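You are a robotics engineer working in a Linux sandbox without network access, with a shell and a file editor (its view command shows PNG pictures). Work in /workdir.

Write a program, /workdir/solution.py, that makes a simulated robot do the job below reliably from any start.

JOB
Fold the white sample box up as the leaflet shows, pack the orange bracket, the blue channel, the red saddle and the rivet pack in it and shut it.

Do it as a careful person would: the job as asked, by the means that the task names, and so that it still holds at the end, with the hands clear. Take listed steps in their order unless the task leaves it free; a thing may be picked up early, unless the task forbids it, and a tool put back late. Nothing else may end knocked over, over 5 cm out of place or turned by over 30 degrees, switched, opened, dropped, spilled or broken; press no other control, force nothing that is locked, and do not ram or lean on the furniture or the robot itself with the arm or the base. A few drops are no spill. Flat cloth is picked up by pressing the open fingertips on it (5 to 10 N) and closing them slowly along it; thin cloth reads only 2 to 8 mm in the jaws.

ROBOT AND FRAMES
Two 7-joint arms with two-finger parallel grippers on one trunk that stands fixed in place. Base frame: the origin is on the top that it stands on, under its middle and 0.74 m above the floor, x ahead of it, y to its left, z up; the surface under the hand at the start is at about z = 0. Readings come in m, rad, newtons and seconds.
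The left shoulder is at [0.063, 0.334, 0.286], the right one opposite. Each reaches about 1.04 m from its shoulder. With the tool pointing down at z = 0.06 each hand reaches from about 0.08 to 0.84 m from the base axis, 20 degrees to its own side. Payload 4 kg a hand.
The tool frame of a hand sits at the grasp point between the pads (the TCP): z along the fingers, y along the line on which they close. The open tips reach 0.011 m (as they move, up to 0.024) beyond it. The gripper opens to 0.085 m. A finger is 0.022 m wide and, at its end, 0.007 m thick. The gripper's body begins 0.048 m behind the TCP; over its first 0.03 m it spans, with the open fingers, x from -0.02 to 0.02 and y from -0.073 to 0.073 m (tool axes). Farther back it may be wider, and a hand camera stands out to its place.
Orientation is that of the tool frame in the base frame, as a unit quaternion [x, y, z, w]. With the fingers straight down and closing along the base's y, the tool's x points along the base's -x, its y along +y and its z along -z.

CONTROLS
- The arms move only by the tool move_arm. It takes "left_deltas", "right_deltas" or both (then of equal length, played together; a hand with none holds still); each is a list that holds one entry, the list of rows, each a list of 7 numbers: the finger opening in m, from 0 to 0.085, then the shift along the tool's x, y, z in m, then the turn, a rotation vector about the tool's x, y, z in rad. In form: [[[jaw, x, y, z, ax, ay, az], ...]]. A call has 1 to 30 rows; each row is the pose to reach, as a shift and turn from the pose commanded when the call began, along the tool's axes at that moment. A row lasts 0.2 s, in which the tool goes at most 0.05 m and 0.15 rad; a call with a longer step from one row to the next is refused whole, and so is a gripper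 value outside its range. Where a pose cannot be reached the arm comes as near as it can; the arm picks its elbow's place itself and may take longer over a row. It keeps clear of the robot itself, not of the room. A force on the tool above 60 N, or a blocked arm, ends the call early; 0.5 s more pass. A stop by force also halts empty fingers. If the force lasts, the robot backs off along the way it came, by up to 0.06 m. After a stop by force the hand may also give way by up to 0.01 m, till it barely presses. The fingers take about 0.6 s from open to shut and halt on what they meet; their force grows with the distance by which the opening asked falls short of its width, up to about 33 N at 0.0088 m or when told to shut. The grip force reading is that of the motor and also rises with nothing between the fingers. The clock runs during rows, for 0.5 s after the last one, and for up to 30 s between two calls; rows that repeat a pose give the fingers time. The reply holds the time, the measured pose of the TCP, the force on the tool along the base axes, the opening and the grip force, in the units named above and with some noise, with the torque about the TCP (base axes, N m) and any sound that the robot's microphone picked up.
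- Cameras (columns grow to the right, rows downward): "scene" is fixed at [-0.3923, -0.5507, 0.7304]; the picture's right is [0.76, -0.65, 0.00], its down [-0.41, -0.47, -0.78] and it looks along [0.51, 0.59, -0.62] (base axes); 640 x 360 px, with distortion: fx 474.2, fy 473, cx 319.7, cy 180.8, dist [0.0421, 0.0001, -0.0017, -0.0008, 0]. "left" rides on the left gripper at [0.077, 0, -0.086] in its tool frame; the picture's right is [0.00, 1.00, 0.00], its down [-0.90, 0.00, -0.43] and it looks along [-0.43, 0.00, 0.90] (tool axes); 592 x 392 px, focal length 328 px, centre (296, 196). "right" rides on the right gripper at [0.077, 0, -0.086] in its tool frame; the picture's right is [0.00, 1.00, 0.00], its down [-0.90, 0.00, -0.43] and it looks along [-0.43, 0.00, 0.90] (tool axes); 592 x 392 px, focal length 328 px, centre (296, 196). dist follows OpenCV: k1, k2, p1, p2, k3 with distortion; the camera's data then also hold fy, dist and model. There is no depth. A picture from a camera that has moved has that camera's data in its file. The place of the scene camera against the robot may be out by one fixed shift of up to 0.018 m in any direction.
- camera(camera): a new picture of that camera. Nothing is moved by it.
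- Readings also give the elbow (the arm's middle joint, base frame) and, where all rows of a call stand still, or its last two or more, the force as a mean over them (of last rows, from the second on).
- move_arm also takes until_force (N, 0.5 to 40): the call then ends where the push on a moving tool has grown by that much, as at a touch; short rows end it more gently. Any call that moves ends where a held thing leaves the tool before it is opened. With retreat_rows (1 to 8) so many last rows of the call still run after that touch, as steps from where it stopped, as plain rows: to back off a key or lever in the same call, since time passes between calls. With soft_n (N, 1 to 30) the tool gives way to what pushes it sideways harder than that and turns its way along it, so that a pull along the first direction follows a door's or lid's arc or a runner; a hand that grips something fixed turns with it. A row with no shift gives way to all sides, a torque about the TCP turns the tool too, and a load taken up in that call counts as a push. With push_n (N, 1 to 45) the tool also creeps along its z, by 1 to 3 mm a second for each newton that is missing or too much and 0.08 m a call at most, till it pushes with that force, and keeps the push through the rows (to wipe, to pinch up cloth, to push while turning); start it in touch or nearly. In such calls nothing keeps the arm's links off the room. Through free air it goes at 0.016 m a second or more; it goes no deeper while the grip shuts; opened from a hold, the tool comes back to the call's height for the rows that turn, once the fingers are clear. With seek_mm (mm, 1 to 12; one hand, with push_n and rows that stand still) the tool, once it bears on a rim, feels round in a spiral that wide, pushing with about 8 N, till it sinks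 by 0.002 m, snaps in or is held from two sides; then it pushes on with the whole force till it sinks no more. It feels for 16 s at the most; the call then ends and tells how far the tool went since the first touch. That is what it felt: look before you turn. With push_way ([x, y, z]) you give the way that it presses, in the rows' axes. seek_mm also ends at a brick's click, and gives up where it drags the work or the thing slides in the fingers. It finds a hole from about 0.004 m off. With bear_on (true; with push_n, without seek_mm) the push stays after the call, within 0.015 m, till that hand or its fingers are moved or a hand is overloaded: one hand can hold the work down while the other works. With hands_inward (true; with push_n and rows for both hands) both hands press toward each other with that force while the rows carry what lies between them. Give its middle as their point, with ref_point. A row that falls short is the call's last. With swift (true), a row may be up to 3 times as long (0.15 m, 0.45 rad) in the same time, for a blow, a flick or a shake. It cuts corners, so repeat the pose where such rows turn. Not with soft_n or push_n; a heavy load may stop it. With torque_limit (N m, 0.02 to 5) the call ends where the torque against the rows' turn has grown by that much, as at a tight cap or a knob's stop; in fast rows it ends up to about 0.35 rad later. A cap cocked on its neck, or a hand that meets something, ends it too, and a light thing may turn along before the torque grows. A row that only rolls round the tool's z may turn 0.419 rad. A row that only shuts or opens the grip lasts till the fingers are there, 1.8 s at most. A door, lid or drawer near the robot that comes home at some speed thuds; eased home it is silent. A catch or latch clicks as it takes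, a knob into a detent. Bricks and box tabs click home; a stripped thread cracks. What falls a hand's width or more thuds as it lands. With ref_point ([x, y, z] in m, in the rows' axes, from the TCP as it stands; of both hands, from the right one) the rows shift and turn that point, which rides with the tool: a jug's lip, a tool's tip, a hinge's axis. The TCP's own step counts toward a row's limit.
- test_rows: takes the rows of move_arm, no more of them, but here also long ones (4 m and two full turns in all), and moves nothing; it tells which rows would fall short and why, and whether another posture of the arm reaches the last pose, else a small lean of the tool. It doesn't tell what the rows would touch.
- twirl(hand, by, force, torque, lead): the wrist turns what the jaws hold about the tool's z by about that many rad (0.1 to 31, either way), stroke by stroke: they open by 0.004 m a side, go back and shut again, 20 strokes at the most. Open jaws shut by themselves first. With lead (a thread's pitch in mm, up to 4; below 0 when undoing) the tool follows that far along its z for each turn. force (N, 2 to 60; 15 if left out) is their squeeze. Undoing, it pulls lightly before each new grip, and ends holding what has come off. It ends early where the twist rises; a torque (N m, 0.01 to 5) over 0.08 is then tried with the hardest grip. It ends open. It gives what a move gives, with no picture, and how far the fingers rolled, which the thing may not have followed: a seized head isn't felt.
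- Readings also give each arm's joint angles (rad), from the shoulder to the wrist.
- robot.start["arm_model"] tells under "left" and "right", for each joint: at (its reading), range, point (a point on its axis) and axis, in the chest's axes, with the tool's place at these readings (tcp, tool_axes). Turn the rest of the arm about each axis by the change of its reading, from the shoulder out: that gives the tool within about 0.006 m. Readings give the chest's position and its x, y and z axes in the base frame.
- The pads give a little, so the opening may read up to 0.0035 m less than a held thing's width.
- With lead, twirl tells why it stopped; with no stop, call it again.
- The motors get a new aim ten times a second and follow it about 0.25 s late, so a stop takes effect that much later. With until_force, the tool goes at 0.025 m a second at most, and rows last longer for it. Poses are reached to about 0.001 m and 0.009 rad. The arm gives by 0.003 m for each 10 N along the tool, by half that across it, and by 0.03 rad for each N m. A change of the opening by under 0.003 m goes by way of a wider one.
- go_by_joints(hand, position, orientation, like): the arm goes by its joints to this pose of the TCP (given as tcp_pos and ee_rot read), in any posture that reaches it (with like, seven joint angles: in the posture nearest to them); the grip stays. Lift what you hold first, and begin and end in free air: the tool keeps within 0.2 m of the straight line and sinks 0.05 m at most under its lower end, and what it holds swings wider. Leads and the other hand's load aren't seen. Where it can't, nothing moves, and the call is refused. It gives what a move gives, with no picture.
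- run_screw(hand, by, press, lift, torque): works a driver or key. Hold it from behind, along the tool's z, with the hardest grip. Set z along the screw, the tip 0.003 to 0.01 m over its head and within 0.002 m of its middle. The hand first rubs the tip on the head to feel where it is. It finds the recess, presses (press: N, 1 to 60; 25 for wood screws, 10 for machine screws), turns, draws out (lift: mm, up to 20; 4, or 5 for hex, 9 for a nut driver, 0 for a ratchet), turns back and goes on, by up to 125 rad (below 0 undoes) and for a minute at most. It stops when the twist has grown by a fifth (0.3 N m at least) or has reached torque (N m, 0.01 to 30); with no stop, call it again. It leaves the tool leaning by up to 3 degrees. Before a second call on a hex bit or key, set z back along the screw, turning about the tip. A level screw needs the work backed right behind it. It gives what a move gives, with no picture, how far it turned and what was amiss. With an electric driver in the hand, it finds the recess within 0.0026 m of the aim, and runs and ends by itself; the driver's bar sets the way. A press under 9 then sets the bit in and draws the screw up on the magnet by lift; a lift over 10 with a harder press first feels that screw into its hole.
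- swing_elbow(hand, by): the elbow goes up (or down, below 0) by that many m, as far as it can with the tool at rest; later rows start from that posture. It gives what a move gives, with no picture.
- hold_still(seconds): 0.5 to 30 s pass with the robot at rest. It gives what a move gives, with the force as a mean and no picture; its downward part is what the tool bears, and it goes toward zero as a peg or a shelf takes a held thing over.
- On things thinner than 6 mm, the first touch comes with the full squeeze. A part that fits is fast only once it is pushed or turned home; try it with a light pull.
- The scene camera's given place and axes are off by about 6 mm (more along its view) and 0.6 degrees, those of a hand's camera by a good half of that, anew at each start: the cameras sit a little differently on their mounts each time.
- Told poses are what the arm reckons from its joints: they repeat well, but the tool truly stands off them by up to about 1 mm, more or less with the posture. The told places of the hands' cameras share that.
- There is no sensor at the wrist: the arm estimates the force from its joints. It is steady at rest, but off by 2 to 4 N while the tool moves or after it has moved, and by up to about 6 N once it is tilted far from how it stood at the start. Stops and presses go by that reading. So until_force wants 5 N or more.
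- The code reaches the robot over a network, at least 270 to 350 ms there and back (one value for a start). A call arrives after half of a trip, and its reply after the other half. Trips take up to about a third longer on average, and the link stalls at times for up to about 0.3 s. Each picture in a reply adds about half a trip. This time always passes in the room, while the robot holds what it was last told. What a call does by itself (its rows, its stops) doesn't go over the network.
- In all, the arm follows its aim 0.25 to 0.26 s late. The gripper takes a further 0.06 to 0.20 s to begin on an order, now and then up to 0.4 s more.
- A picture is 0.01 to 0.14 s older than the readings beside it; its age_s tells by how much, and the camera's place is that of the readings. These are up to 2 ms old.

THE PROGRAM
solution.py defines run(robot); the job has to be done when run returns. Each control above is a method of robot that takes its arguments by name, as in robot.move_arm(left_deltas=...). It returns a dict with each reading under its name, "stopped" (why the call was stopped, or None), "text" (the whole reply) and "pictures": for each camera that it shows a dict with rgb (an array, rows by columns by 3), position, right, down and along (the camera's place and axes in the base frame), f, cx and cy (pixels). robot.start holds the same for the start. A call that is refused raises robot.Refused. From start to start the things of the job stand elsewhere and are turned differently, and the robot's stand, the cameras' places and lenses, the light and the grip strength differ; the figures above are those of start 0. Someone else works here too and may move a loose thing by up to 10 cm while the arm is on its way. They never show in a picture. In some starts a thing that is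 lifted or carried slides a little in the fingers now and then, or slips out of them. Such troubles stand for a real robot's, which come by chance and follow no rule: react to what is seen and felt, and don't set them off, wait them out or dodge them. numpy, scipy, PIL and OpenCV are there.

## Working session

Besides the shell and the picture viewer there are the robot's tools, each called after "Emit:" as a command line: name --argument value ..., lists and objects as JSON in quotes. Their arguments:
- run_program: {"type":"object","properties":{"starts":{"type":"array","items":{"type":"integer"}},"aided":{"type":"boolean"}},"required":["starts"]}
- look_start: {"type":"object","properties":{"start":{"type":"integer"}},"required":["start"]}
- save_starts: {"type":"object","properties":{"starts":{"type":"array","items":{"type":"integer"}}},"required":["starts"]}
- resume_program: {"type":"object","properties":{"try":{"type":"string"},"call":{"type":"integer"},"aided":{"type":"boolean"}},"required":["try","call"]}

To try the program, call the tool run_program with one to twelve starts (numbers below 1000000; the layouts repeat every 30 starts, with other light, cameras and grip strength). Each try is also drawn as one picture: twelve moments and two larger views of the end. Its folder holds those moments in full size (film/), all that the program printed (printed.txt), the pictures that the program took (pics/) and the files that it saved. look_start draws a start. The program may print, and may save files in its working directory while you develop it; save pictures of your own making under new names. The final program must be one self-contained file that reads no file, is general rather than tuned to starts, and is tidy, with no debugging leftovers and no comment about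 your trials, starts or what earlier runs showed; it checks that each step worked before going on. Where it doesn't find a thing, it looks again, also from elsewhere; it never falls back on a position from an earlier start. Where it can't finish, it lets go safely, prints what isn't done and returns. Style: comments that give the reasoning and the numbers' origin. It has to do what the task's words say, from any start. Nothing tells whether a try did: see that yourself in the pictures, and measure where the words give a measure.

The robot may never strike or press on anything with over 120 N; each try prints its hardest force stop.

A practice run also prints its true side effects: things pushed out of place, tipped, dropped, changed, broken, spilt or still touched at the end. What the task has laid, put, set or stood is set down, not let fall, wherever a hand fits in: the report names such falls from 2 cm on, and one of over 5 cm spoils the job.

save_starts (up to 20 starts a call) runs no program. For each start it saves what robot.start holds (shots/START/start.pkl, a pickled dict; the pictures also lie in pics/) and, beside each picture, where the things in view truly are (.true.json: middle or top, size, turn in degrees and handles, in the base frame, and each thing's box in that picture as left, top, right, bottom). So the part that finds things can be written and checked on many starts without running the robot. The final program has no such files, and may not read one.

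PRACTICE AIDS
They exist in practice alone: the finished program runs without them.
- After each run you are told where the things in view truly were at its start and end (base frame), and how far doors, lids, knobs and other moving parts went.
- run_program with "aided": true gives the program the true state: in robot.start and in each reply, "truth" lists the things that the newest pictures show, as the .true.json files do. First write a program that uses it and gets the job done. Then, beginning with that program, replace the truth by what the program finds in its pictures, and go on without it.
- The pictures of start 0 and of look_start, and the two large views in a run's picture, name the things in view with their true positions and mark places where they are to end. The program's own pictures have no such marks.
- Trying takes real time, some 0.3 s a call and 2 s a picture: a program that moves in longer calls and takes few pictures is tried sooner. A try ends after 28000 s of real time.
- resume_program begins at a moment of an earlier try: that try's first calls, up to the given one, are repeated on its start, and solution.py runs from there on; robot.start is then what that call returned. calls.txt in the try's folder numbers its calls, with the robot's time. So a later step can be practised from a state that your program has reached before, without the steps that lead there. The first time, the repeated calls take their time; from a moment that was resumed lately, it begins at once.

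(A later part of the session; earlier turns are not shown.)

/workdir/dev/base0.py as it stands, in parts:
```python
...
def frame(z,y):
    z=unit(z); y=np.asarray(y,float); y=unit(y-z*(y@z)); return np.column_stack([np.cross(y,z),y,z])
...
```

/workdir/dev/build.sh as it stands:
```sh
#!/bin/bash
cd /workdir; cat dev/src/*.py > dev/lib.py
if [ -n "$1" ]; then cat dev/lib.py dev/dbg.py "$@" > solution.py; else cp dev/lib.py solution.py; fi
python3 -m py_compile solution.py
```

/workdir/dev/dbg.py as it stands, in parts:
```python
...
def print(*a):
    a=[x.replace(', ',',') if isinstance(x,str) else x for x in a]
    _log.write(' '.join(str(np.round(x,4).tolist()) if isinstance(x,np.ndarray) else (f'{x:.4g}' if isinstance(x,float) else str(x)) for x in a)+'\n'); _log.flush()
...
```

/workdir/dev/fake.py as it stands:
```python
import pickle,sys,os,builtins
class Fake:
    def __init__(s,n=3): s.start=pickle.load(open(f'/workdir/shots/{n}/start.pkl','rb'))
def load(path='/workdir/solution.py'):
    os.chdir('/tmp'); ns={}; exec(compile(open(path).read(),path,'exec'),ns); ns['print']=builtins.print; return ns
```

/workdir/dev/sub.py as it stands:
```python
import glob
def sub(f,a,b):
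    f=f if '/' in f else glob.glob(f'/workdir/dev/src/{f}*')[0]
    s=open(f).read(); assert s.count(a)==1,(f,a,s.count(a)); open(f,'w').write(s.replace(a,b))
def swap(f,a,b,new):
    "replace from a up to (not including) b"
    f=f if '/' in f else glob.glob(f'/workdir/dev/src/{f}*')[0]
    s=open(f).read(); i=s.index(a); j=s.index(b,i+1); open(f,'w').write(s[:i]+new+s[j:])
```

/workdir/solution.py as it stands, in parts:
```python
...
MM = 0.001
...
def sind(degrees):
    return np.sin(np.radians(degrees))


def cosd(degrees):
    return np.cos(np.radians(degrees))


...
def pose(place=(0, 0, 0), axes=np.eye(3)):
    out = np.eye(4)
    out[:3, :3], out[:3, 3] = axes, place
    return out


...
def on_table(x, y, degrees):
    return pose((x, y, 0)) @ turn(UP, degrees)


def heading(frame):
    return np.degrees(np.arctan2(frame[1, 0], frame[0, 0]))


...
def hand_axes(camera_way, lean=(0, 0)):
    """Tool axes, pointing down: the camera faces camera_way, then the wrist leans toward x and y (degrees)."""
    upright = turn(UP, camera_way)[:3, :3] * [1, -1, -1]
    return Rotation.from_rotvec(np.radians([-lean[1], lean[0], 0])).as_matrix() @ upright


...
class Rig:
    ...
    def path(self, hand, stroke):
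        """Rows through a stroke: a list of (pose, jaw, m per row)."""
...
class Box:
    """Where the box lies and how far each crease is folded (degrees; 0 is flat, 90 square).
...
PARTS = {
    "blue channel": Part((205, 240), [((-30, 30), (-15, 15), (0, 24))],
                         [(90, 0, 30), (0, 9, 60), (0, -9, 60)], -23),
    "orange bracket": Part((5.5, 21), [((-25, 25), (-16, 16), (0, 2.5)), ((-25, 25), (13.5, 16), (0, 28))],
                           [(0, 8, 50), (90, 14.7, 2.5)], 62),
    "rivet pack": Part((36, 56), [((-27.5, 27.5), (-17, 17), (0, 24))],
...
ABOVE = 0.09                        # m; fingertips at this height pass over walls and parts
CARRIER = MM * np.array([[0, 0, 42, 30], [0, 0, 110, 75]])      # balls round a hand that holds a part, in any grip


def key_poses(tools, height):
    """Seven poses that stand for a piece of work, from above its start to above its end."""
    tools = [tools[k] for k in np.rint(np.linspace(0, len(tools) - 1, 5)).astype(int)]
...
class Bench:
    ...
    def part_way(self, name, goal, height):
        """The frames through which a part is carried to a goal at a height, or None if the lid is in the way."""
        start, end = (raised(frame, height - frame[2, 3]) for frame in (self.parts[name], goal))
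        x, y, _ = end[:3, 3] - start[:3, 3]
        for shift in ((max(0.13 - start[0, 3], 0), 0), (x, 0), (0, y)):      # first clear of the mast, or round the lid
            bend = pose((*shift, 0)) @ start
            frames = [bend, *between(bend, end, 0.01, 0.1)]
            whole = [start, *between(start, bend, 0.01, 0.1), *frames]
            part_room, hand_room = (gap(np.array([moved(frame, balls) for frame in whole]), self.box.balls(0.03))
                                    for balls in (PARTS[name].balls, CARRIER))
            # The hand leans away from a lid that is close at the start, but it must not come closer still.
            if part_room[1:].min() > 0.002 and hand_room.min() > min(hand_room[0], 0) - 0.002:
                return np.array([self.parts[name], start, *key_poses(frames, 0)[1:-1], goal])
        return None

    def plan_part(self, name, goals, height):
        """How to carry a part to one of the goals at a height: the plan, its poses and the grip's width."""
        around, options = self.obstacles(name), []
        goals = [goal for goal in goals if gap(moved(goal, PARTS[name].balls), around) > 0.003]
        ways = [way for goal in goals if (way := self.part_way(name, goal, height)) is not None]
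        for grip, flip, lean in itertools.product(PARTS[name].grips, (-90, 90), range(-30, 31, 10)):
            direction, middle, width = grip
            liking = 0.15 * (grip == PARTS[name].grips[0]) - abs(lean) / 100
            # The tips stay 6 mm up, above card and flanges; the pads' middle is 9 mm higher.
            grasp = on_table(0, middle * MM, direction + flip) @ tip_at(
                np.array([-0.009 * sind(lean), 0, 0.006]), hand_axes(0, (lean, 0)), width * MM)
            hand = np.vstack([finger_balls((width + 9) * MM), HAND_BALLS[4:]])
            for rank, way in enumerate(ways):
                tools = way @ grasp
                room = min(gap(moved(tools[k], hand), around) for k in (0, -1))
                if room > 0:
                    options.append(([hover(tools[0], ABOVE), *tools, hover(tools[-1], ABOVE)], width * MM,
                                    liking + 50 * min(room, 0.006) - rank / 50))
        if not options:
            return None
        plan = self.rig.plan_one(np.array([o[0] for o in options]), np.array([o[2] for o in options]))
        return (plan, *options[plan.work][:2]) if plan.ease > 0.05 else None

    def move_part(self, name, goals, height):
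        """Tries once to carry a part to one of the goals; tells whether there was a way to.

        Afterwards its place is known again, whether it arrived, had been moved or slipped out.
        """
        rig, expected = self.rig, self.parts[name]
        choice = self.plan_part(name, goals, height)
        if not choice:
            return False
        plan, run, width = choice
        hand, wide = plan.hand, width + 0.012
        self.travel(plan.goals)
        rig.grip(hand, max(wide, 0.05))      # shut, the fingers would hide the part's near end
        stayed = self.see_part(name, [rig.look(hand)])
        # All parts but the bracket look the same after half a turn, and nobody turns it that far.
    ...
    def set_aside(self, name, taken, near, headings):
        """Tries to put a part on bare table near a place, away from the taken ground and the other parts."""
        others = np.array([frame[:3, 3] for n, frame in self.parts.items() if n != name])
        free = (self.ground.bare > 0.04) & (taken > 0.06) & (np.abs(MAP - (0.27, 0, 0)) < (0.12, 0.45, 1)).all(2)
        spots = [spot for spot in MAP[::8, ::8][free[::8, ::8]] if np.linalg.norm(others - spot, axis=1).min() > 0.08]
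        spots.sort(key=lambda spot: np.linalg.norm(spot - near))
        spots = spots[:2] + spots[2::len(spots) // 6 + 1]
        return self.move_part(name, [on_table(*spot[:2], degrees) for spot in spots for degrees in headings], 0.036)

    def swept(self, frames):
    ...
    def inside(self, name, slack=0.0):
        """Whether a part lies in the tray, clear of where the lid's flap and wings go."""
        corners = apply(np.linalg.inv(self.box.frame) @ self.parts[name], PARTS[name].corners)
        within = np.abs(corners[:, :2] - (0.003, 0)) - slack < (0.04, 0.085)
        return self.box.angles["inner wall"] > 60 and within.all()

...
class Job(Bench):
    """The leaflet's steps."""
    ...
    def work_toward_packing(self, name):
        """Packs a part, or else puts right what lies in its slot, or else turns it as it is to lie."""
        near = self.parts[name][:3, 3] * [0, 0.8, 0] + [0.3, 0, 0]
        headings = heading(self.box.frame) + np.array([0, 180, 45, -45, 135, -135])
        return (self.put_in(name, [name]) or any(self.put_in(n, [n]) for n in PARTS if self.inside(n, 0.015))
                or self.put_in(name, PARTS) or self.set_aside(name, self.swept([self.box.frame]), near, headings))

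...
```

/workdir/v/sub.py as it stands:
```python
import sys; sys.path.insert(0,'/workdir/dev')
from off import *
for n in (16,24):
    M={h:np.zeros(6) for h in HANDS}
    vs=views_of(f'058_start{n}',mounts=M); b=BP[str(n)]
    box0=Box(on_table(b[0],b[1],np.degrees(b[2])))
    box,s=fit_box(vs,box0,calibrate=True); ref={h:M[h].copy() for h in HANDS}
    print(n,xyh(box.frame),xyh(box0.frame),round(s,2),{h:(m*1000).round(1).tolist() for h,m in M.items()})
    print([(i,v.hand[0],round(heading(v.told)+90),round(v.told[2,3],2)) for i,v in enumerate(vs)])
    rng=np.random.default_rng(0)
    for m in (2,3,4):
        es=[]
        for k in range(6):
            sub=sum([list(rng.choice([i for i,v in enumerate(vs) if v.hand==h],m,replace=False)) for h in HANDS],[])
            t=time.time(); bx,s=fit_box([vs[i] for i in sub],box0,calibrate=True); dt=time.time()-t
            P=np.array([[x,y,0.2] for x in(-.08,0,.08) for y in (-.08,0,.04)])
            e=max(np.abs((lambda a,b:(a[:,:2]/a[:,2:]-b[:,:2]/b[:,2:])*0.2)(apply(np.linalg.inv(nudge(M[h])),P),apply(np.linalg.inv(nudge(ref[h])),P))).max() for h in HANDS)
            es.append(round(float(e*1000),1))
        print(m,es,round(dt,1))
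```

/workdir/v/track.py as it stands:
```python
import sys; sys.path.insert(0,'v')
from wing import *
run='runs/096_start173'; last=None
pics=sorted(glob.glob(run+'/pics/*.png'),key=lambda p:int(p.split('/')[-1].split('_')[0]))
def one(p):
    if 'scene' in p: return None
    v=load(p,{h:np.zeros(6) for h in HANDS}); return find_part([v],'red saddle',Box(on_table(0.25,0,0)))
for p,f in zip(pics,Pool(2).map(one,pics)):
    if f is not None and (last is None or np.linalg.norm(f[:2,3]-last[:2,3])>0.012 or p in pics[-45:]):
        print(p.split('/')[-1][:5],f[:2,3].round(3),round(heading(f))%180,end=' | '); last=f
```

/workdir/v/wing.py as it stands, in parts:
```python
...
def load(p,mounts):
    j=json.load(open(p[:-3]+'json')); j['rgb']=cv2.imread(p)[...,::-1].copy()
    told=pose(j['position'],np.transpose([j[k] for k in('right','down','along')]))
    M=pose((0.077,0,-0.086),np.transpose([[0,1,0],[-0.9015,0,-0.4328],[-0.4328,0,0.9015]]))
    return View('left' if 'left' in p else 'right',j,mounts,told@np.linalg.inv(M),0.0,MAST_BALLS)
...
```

View /workdir/v/b.png

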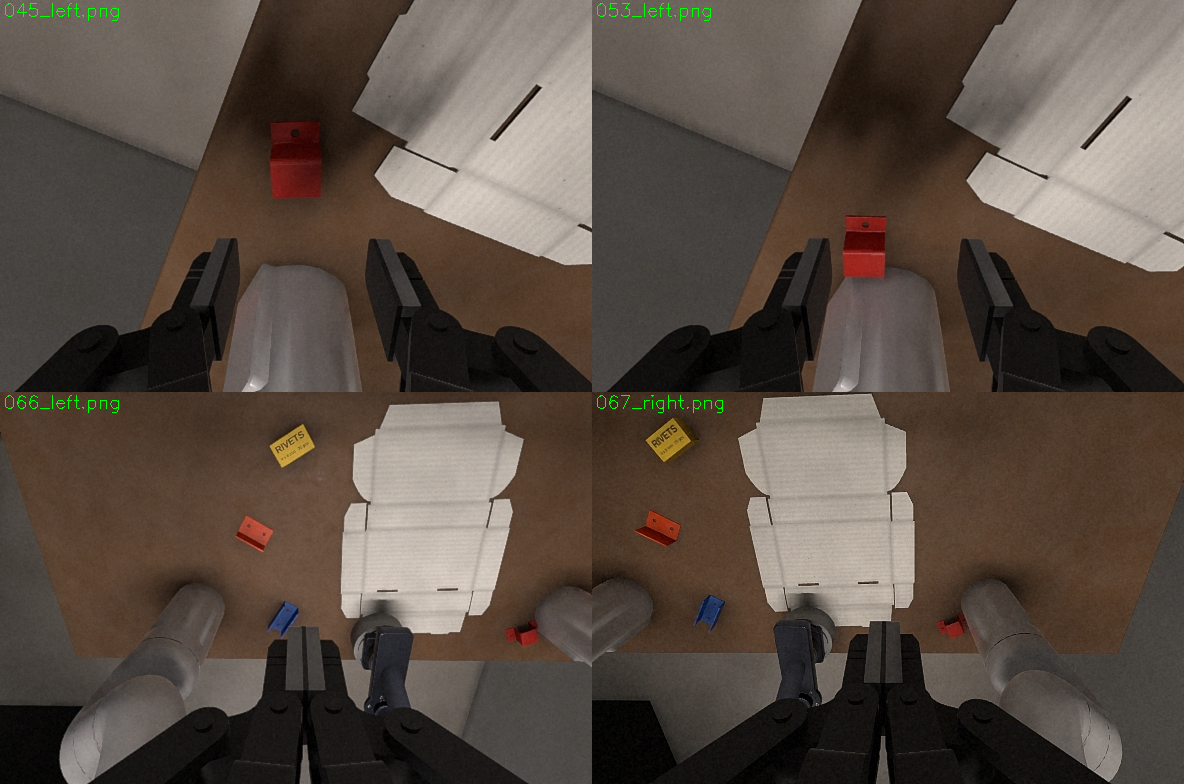

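```bash
cd /workdir; cp solution.py dev/solution_096.py; cd dev; python3 - <<'EOF'
from sub import *
sub('55','''        x, y, _ = end[:3, 3] - start[:3, 3]
        for shift in ((max(0.13 - start[0, 3], 0), 0), (x, 0), (0, y)):      # first clear of the mast, or round the lid
            bend = pose((*shift, 0)) @ start
''','''        x, y, _ = start[:3, 3]
        # From beside the robot, the way out leads between the mast and an arm's foot; the other two go round the lid.
        out = (max(x, 0.13), np.clip(y, -0.21, 0.21) if x < 0.13 and abs(y) < 0.33 else y)
        for corner in (out, (end[0, 3], y), (x, end[1, 3])):
            bend = pose((*corner, height), start[:3, :3])
''')
sub('55','''    def plan_part(self, name, goals, height):''','''    def plan_part(self, name, goals, height, leans):''')
sub('55','''(-90, 90), range(-30, 31, 10)):''','''(-90, 90), leans):''')
sub('55','''abs(lean) / 100''','''np.abs(lean).sum() / 100''')
sub('55','''np.array([-0.009 * sind(lean), 0, 0.006]), hand_axes(0, (lean, 0)), width * MM)''','''np.array([-0.009 * sind(lean[0]), 0, 0.006]), hand_axes(0, lean), width * MM)''')
sub('55','''    def move_part(self, name, goals, height):''','''    def move_part(self, name, goals, height, leans=SQUARE_GRIPS):''')
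sub('55','''self.plan_part(name, goals, height)''','''self.plan_part(name, goals, height, leans)''')
sub('55','''        return self.move_part(name, [on_table(*spot[:2], degrees) for spot in spots for degrees in headings], 0.036)
''','''        goals = [on_table(*spot[:2], degrees) for spot in spots for degrees in headings]
        if self.move_part(name, goals, 0.036):
            return True
        goals = [on_table(*spot[:2], heading(self.parts[name]) + change) for spot in spots for change in (0, 40, -40)]
        return self.move_part(name, goals, 0.036, SKEW_GRIPS)
''')
sub('55','''# balls round a hand that holds a part, in any grip
''','''# balls round a hand that holds a part, in any grip
# A gripping hand's lean along and across its pads. The second tilts the part, so it only serves in a tight corner.
SQUARE_GRIPS = list(itertools.product(range(-30, 31, 10), [0]))
SKEW_GRIPS = list(itertools.product((-40, -28, -15, 15, 28, 40), (-12, 0, 12)))
''')
EOF
cd ..; dev/build.sh; python3 dev/lint.py; awk 'length>120' solution.py; grep -h -A7 "^def tip_at" dev/src/*.py
cat > v/corner.py <<'EOF'
import sys,time,types,importlib; sys.path[:0]=['/workdir','/workdir/dev']
from fake import Fake
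import numpy as np
from multiprocessing import Pool
def one(k):
    rng=np.random.default_rng(k)
    while True:
        x,y=rng.uniform(-0.02,0.12),rng.uniform(0.05,0.31)*rng.choice((1,-1))
        if np.hypot(x-0.06,abs(y)-0.33)>0.072 and np.hypot(x,y)>0.075: break
    d=rng.uniform(0,360); res=[]; 
    if k==3: x,y,d=0.014,-0.273,114
    for m in ('solution_096','solution'):
        S=importlib.import_module(m); job=S.Job(Fake(23)); ang={n:90. for n in S.PANELS}
        ang.update({'base':0,'left tab':0,'right tab':0,'back wall':45,'lid':1,'flap':50}); job.box=S.Box(S.on_table(0.25,0,0),ang)
        job.ground=types.SimpleNamespace(bare=np.ones(S.MAP_SIZE),free=np.ones(S.MAP_SIZE))
        job.rig.room=np.array([[-0.07 - 5 * S.sind(60), 0, -5 * S.cosd(60), 5]])
        names=list(S.PARTS); name=names[k%4]
        job.parts={n:(job.box.frame@S.PARTS[n].slot if i<names.index(name) else S.on_table(0.1*i,-0.6,0)) for i,n in enumerate(names)}
        job.parts[name]=S.on_table(x,y,d); log=[]
        def move_part(n,goals,h,*l):
            c=job.plan_part(n,goals,h,*(l or ([S.SQUARE_GRIPS] if m=='solution' else [])))
            if not c: return False
            plan,run,w=c; job.parts[n]=run[-2]@np.linalg.inv(run[1])@job.parts[n]; log.append(f'{"s" if l else ""}{plan.ease:.1f}'); return True
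        job.move_part=move_part
        for _ in range(4):
            if job.inside(name) or not job.work_toward_packing(name): break
        res.append((bool(job.inside(name)),'/'.join(log)))
    return k,round(x,3),round(y,3),name[:3],res
R=Pool(2).map(one,range(80))
print('old',sum(r[4][0][0] for r in R),'new',sum(r[4][1][0] for r in R))
for r in R:
    if not(r[4][0][0] and r[4][1][0]) or 's' in r[4][1][1]: print(*r)
EOF
time OMP_NUM_THREADS=1 python3 v/corner.py
```

```text
module {'SWIVELS', 'MOUNT'}
undefined set()
def tip_at(place, axes, jaw=0.0):
    """The tool pose with the fingertips' middle over a place and their lowest corner at its height."""
    offset = axes[:, 2] * tip_length(jaw)
    offset[2] = (finger_corners(jaw) @ axes[2]).min()
    return pose(place - offset, axes)


def hover(tool, height):
old 76 new 80
3 0.014 -0.273 red [(False, ''), (True, 's0.2/1.0')]
28 0.055 -0.254 blu [(False, ''), (True, 's0.2/1.0')]
34 -0.019 0.277 riv [(False, ''), (True, '0.5/1.0')]
58 0.009 0.27 riv [(False, ''), (True, 's0.3/1.0')]
real	0m24.858s
user	0m41.171s
sys	0m2.973s
```

```bash
cd /workdir; ls runs/096_start173/pics | grep png | head -17 | tr '\n' ' '; echo; head -58 runs/096_start173/calls.txt | awk '{printf "%s:%s ",$1,substr($4,1,2)}'
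```

```text
000_left.png 000_right.png 000_scene.png 006_left.png 007_right.png 012_left.png 013_right.png 018_left.png 021_left.png 024_left.png 026_left.png 031_right.png 034_right.png 037_right.png 039_right.png 045_left.png 053_left.png 
1:mo 2:go 3:go 4:ca 5:ca 6:go 7:go 8:ca 9:ca 10:go 11:go 12:ca 13:go 14:ca 15:go 16:ca 17:go 18:ca 19:go 20:go 21:ca 22:go 23:ca 24:go 25:ca 26:go 27:ca 28:go 29:go 30:mo 31:ca 32:mo 33:mo 34:mo 35:mo 36:mo 37:mo 38:ca 39:mo 40:go 41:go 42:ca 43:ca 44:go 45:go 46:ca 47:ca 48:go 49:go 50:mo 51:ca 52:mo 53:mo 54:mo 55:mo 56:mo 57:mo 58:mo 
```

Emit:
resume_program --try "096_start173" --call 47

```text
start 173: the program ran to its end; ended at 2466 s after 722 calls; force stops 1, the hardest at 62 N; side effects: none; picture: runs/097_start173/film.png
truly, at the start (base frame, m): white sample box middle [0.149, -0.059, 0.002], turned -88.0 degrees; orange bracket middle [0.2, 0.221, 0.014], turned 60.0 degrees; white sample box inside top [0.151, -0.059, 0.003], turned -88.0 degrees; blue channel middle [0.039, 0.178, 0.012], turned -31.0 degrees; red saddle middle [-0.003, -0.202, 0.012], turned 28.0 degrees; rivet pack middle [0.33, 0.161, 0.012], turned -59.0 degrees; leaflet middle [0.503, 0.05, 0.133], turned -89.0 degrees; duct tape middle [0.54, 0.47, 0.024], turned -90.0 degrees; white sample box lid flap middle [0.371, -0.052, 0.002], turned to 0.0 degrees (shut 90.0, open 0.0); white sample box right lid wing middle [0.308, -0.16, 0.002], turned to 0.0 degrees (shut 90.0, open 0.0); white sample box lid middle [0.301, -0.054, 0.002], turned to -0.0 degrees (shut 90.0, open 0.0); white sample box left lid wing middle [0.3, 0.052, 0.002], turned to 0.0 degrees (shut 90.0, open 0.0); white sample box back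 wall middle [0.228, -0.057, 0.002], turned to -0.0 degrees (shut 90.0, open 0.0); white sample box right back ear middle [0.231, -0.172, 0.002], turned to 0.0 degrees (shut 90.0, open 0.0); white sample box left back ear middle [0.223, 0.059, 0.002], turned to 0.0 degrees (shut 90.0, open 0.0); white sample box right side middle [0.153, -0.176, 0.002], turned to 0.0 degrees (shut 90.0, open 0.0)
truly, at the end (base frame, m): white sample box inside top [0.219, -0.083, 0.003], turned 14.0 degrees; white sample box wall top middle [0.233, -0.139, 0.041], turned to 87.7 degrees (shut 90.0, open 0.0); leaflet middle [0.505, 0.051, 0.133], turned -88.0 degrees; white sample box front wall middle [0.234, -0.142, 0.021], turned to 89.2 degrees (shut 90.0, open 0.0); white sample box inner wall middle [0.232, -0.135, 0.022], turned to 91.2 degrees (shut 90.0, open 0.0); white sample box lid flap middle [0.231, -0.131, 0.023], turned to 87.5 degrees (shut 90.0, open 0.0); white sample box right lid wing middle [0.308, -0.058, 0.025], turned to 87.1 degrees (shut 90.0, open 0.0); white sample box right side middle [0.313, -0.06, 0.021], turned to 89.4 degrees (shut 90.0, open 0.0); white sample box lid middle [0.218, -0.079, 0.039], turned to 92.3 degrees (shut 90.0, open 0.0); white sample box right back ear middle [0.277, -0.012, 0.021], turned to 90.1 degrees (shut 90.0, open 0.0); white sample box back wall middle [0.204, -0.027, 0.021], turned to 88.9 degrees (shut 90.0, open 0.0); white sample box left lid wing middle [0.129, -0.104, 0.025], turned to 90.4 degrees (shut 90.0, open 0.0); white sample box left side middle [0.125, -0.109, 0.021], turned to 89.0 degrees (shut 90.0, open 0.0); duct tape middle [0.54, 0.47, 0.024], turned -90.0 degrees
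truly, parts that move: white sample box lid flap turns from 90 (shut) to 0 (open) degrees: 0 at the start, 0 to 108.9 on the way, 87.5 at the end; white sample box right lid wing turns from 90 (shut) to 0 (open) degrees: 0 at the start, 0 to 159 on the way, 87.1 at the end; white sample box lid turns from 90 (shut) to 0 (open) degrees: -0 at the start, -0.1 to 92.3 on the way, 92.3 at the end; white sample box left lid wing turns from 90 (shut) to 0 (open) degrees: 0 at the start, 0 to 159.6 on the way, 90.4 at the end; white sample box back wall turns from 90 (shut) to 0 (open) degrees: -0 at the start, -13.2 to 90.7 on the way, 88.9 at the end; white sample box right back ear turns from 90 (shut) to 0 (open) degrees: 0 at the start, -40.4 to 159.6 on the way, 90.1 at the end; white sample box left back ear turns from 90 (shut) to 0 (open) degrees: 0 at the start, -36.7 to 150.8 on the way, 89.4 at the end; white sample box right side turns from 90 (shut) to 0 (open) degrees: 0 at the start, 0 to 149.4 on the way, 89.4 at the end
Trouble: the box was not found
Broke off a try: stopped in row 9 (left hand): the force on the tool passed its limit at 62 N (the readings are from after the stop); the commanded pose is now the measured one
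The box is folded, packed and shut.
```

```bash
cd /workdir; sed -i 's/096_start173/097_start173/; s/>0.012 or p in pics\[-45:\]/>0.04/' v/track.py; OMP_NUM_THREADS=1 python3 v/track.py; echo; python3 - <<'EOF'
import glob,json
pics=sorted(glob.glob('runs/097_start173/pics/*left.json'),key=lambda p:int(p.split('/')[-1].split('_')[0]))
print([(p.split('/')[-1][:3],round(j['position'][1],2)) for p in pics for j in [json.load(open(p))] if 0.5<j['position'][2]<0.55],pics[-1])
EOF
```

```text
068_r [ 0.019 -0.273] 112 | 179_r [-0.033 -0.3  ] 34 | 195_r [ 0.016 -0.272] 114 | 769_l [ 0.311 -0.216] 114 | 787_r [ 0.258 -0.064] 0 | 
[('080', 0.15), ('421', 0.15), ('430', 0.25), ('453', 0.15), ('483', 0.15), ('503', 0.15), ('659', 0.15), ('756', 0.15)] runs/097_start173/pics/828_left.json
```

```bash
cd /workdir; ls runs/097_start173/pics | grep png | awk -F_ '$1+0>385 && $1+0<520{printf "%s%s ",$1,substr($2,1,1)}'; python3 - <<'EOF'
import glob,cv2,numpy as np
P=[p for p in sorted(glob.glob('runs/097_start173/pics/*left.png')) if 392<int(p.split('/')[-1][:3])<505]
P=[P[i] for i in np.rint(np.linspace(0,len(P)-1,12)).astype(int)]
t=[]
for p in P:
    im=cv2.resize(cv2.imread(p),(355,235)); cv2.putText(im,p.split('/')[-1][:3],(3,16),0,0.6,(0,255,0),1); t.append(im)
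cv2.imwrite('v/b.png',np.vstack([np.hstack(t[i:i+4]) for i in range(0,12,4)]))
EOF
```

```text
403l 404r 408l 409r 414l 415r 421l 422r 426l 427r 430l 431r 440l 441r 444l 445r 449l 450r 453l 454r 458l 459r 461l 462r 470l 471r 474l 475r 478l 479r 483l 484r 493l 494r 498l 499r 503l 504r 508l 509r 512l 513r 
```

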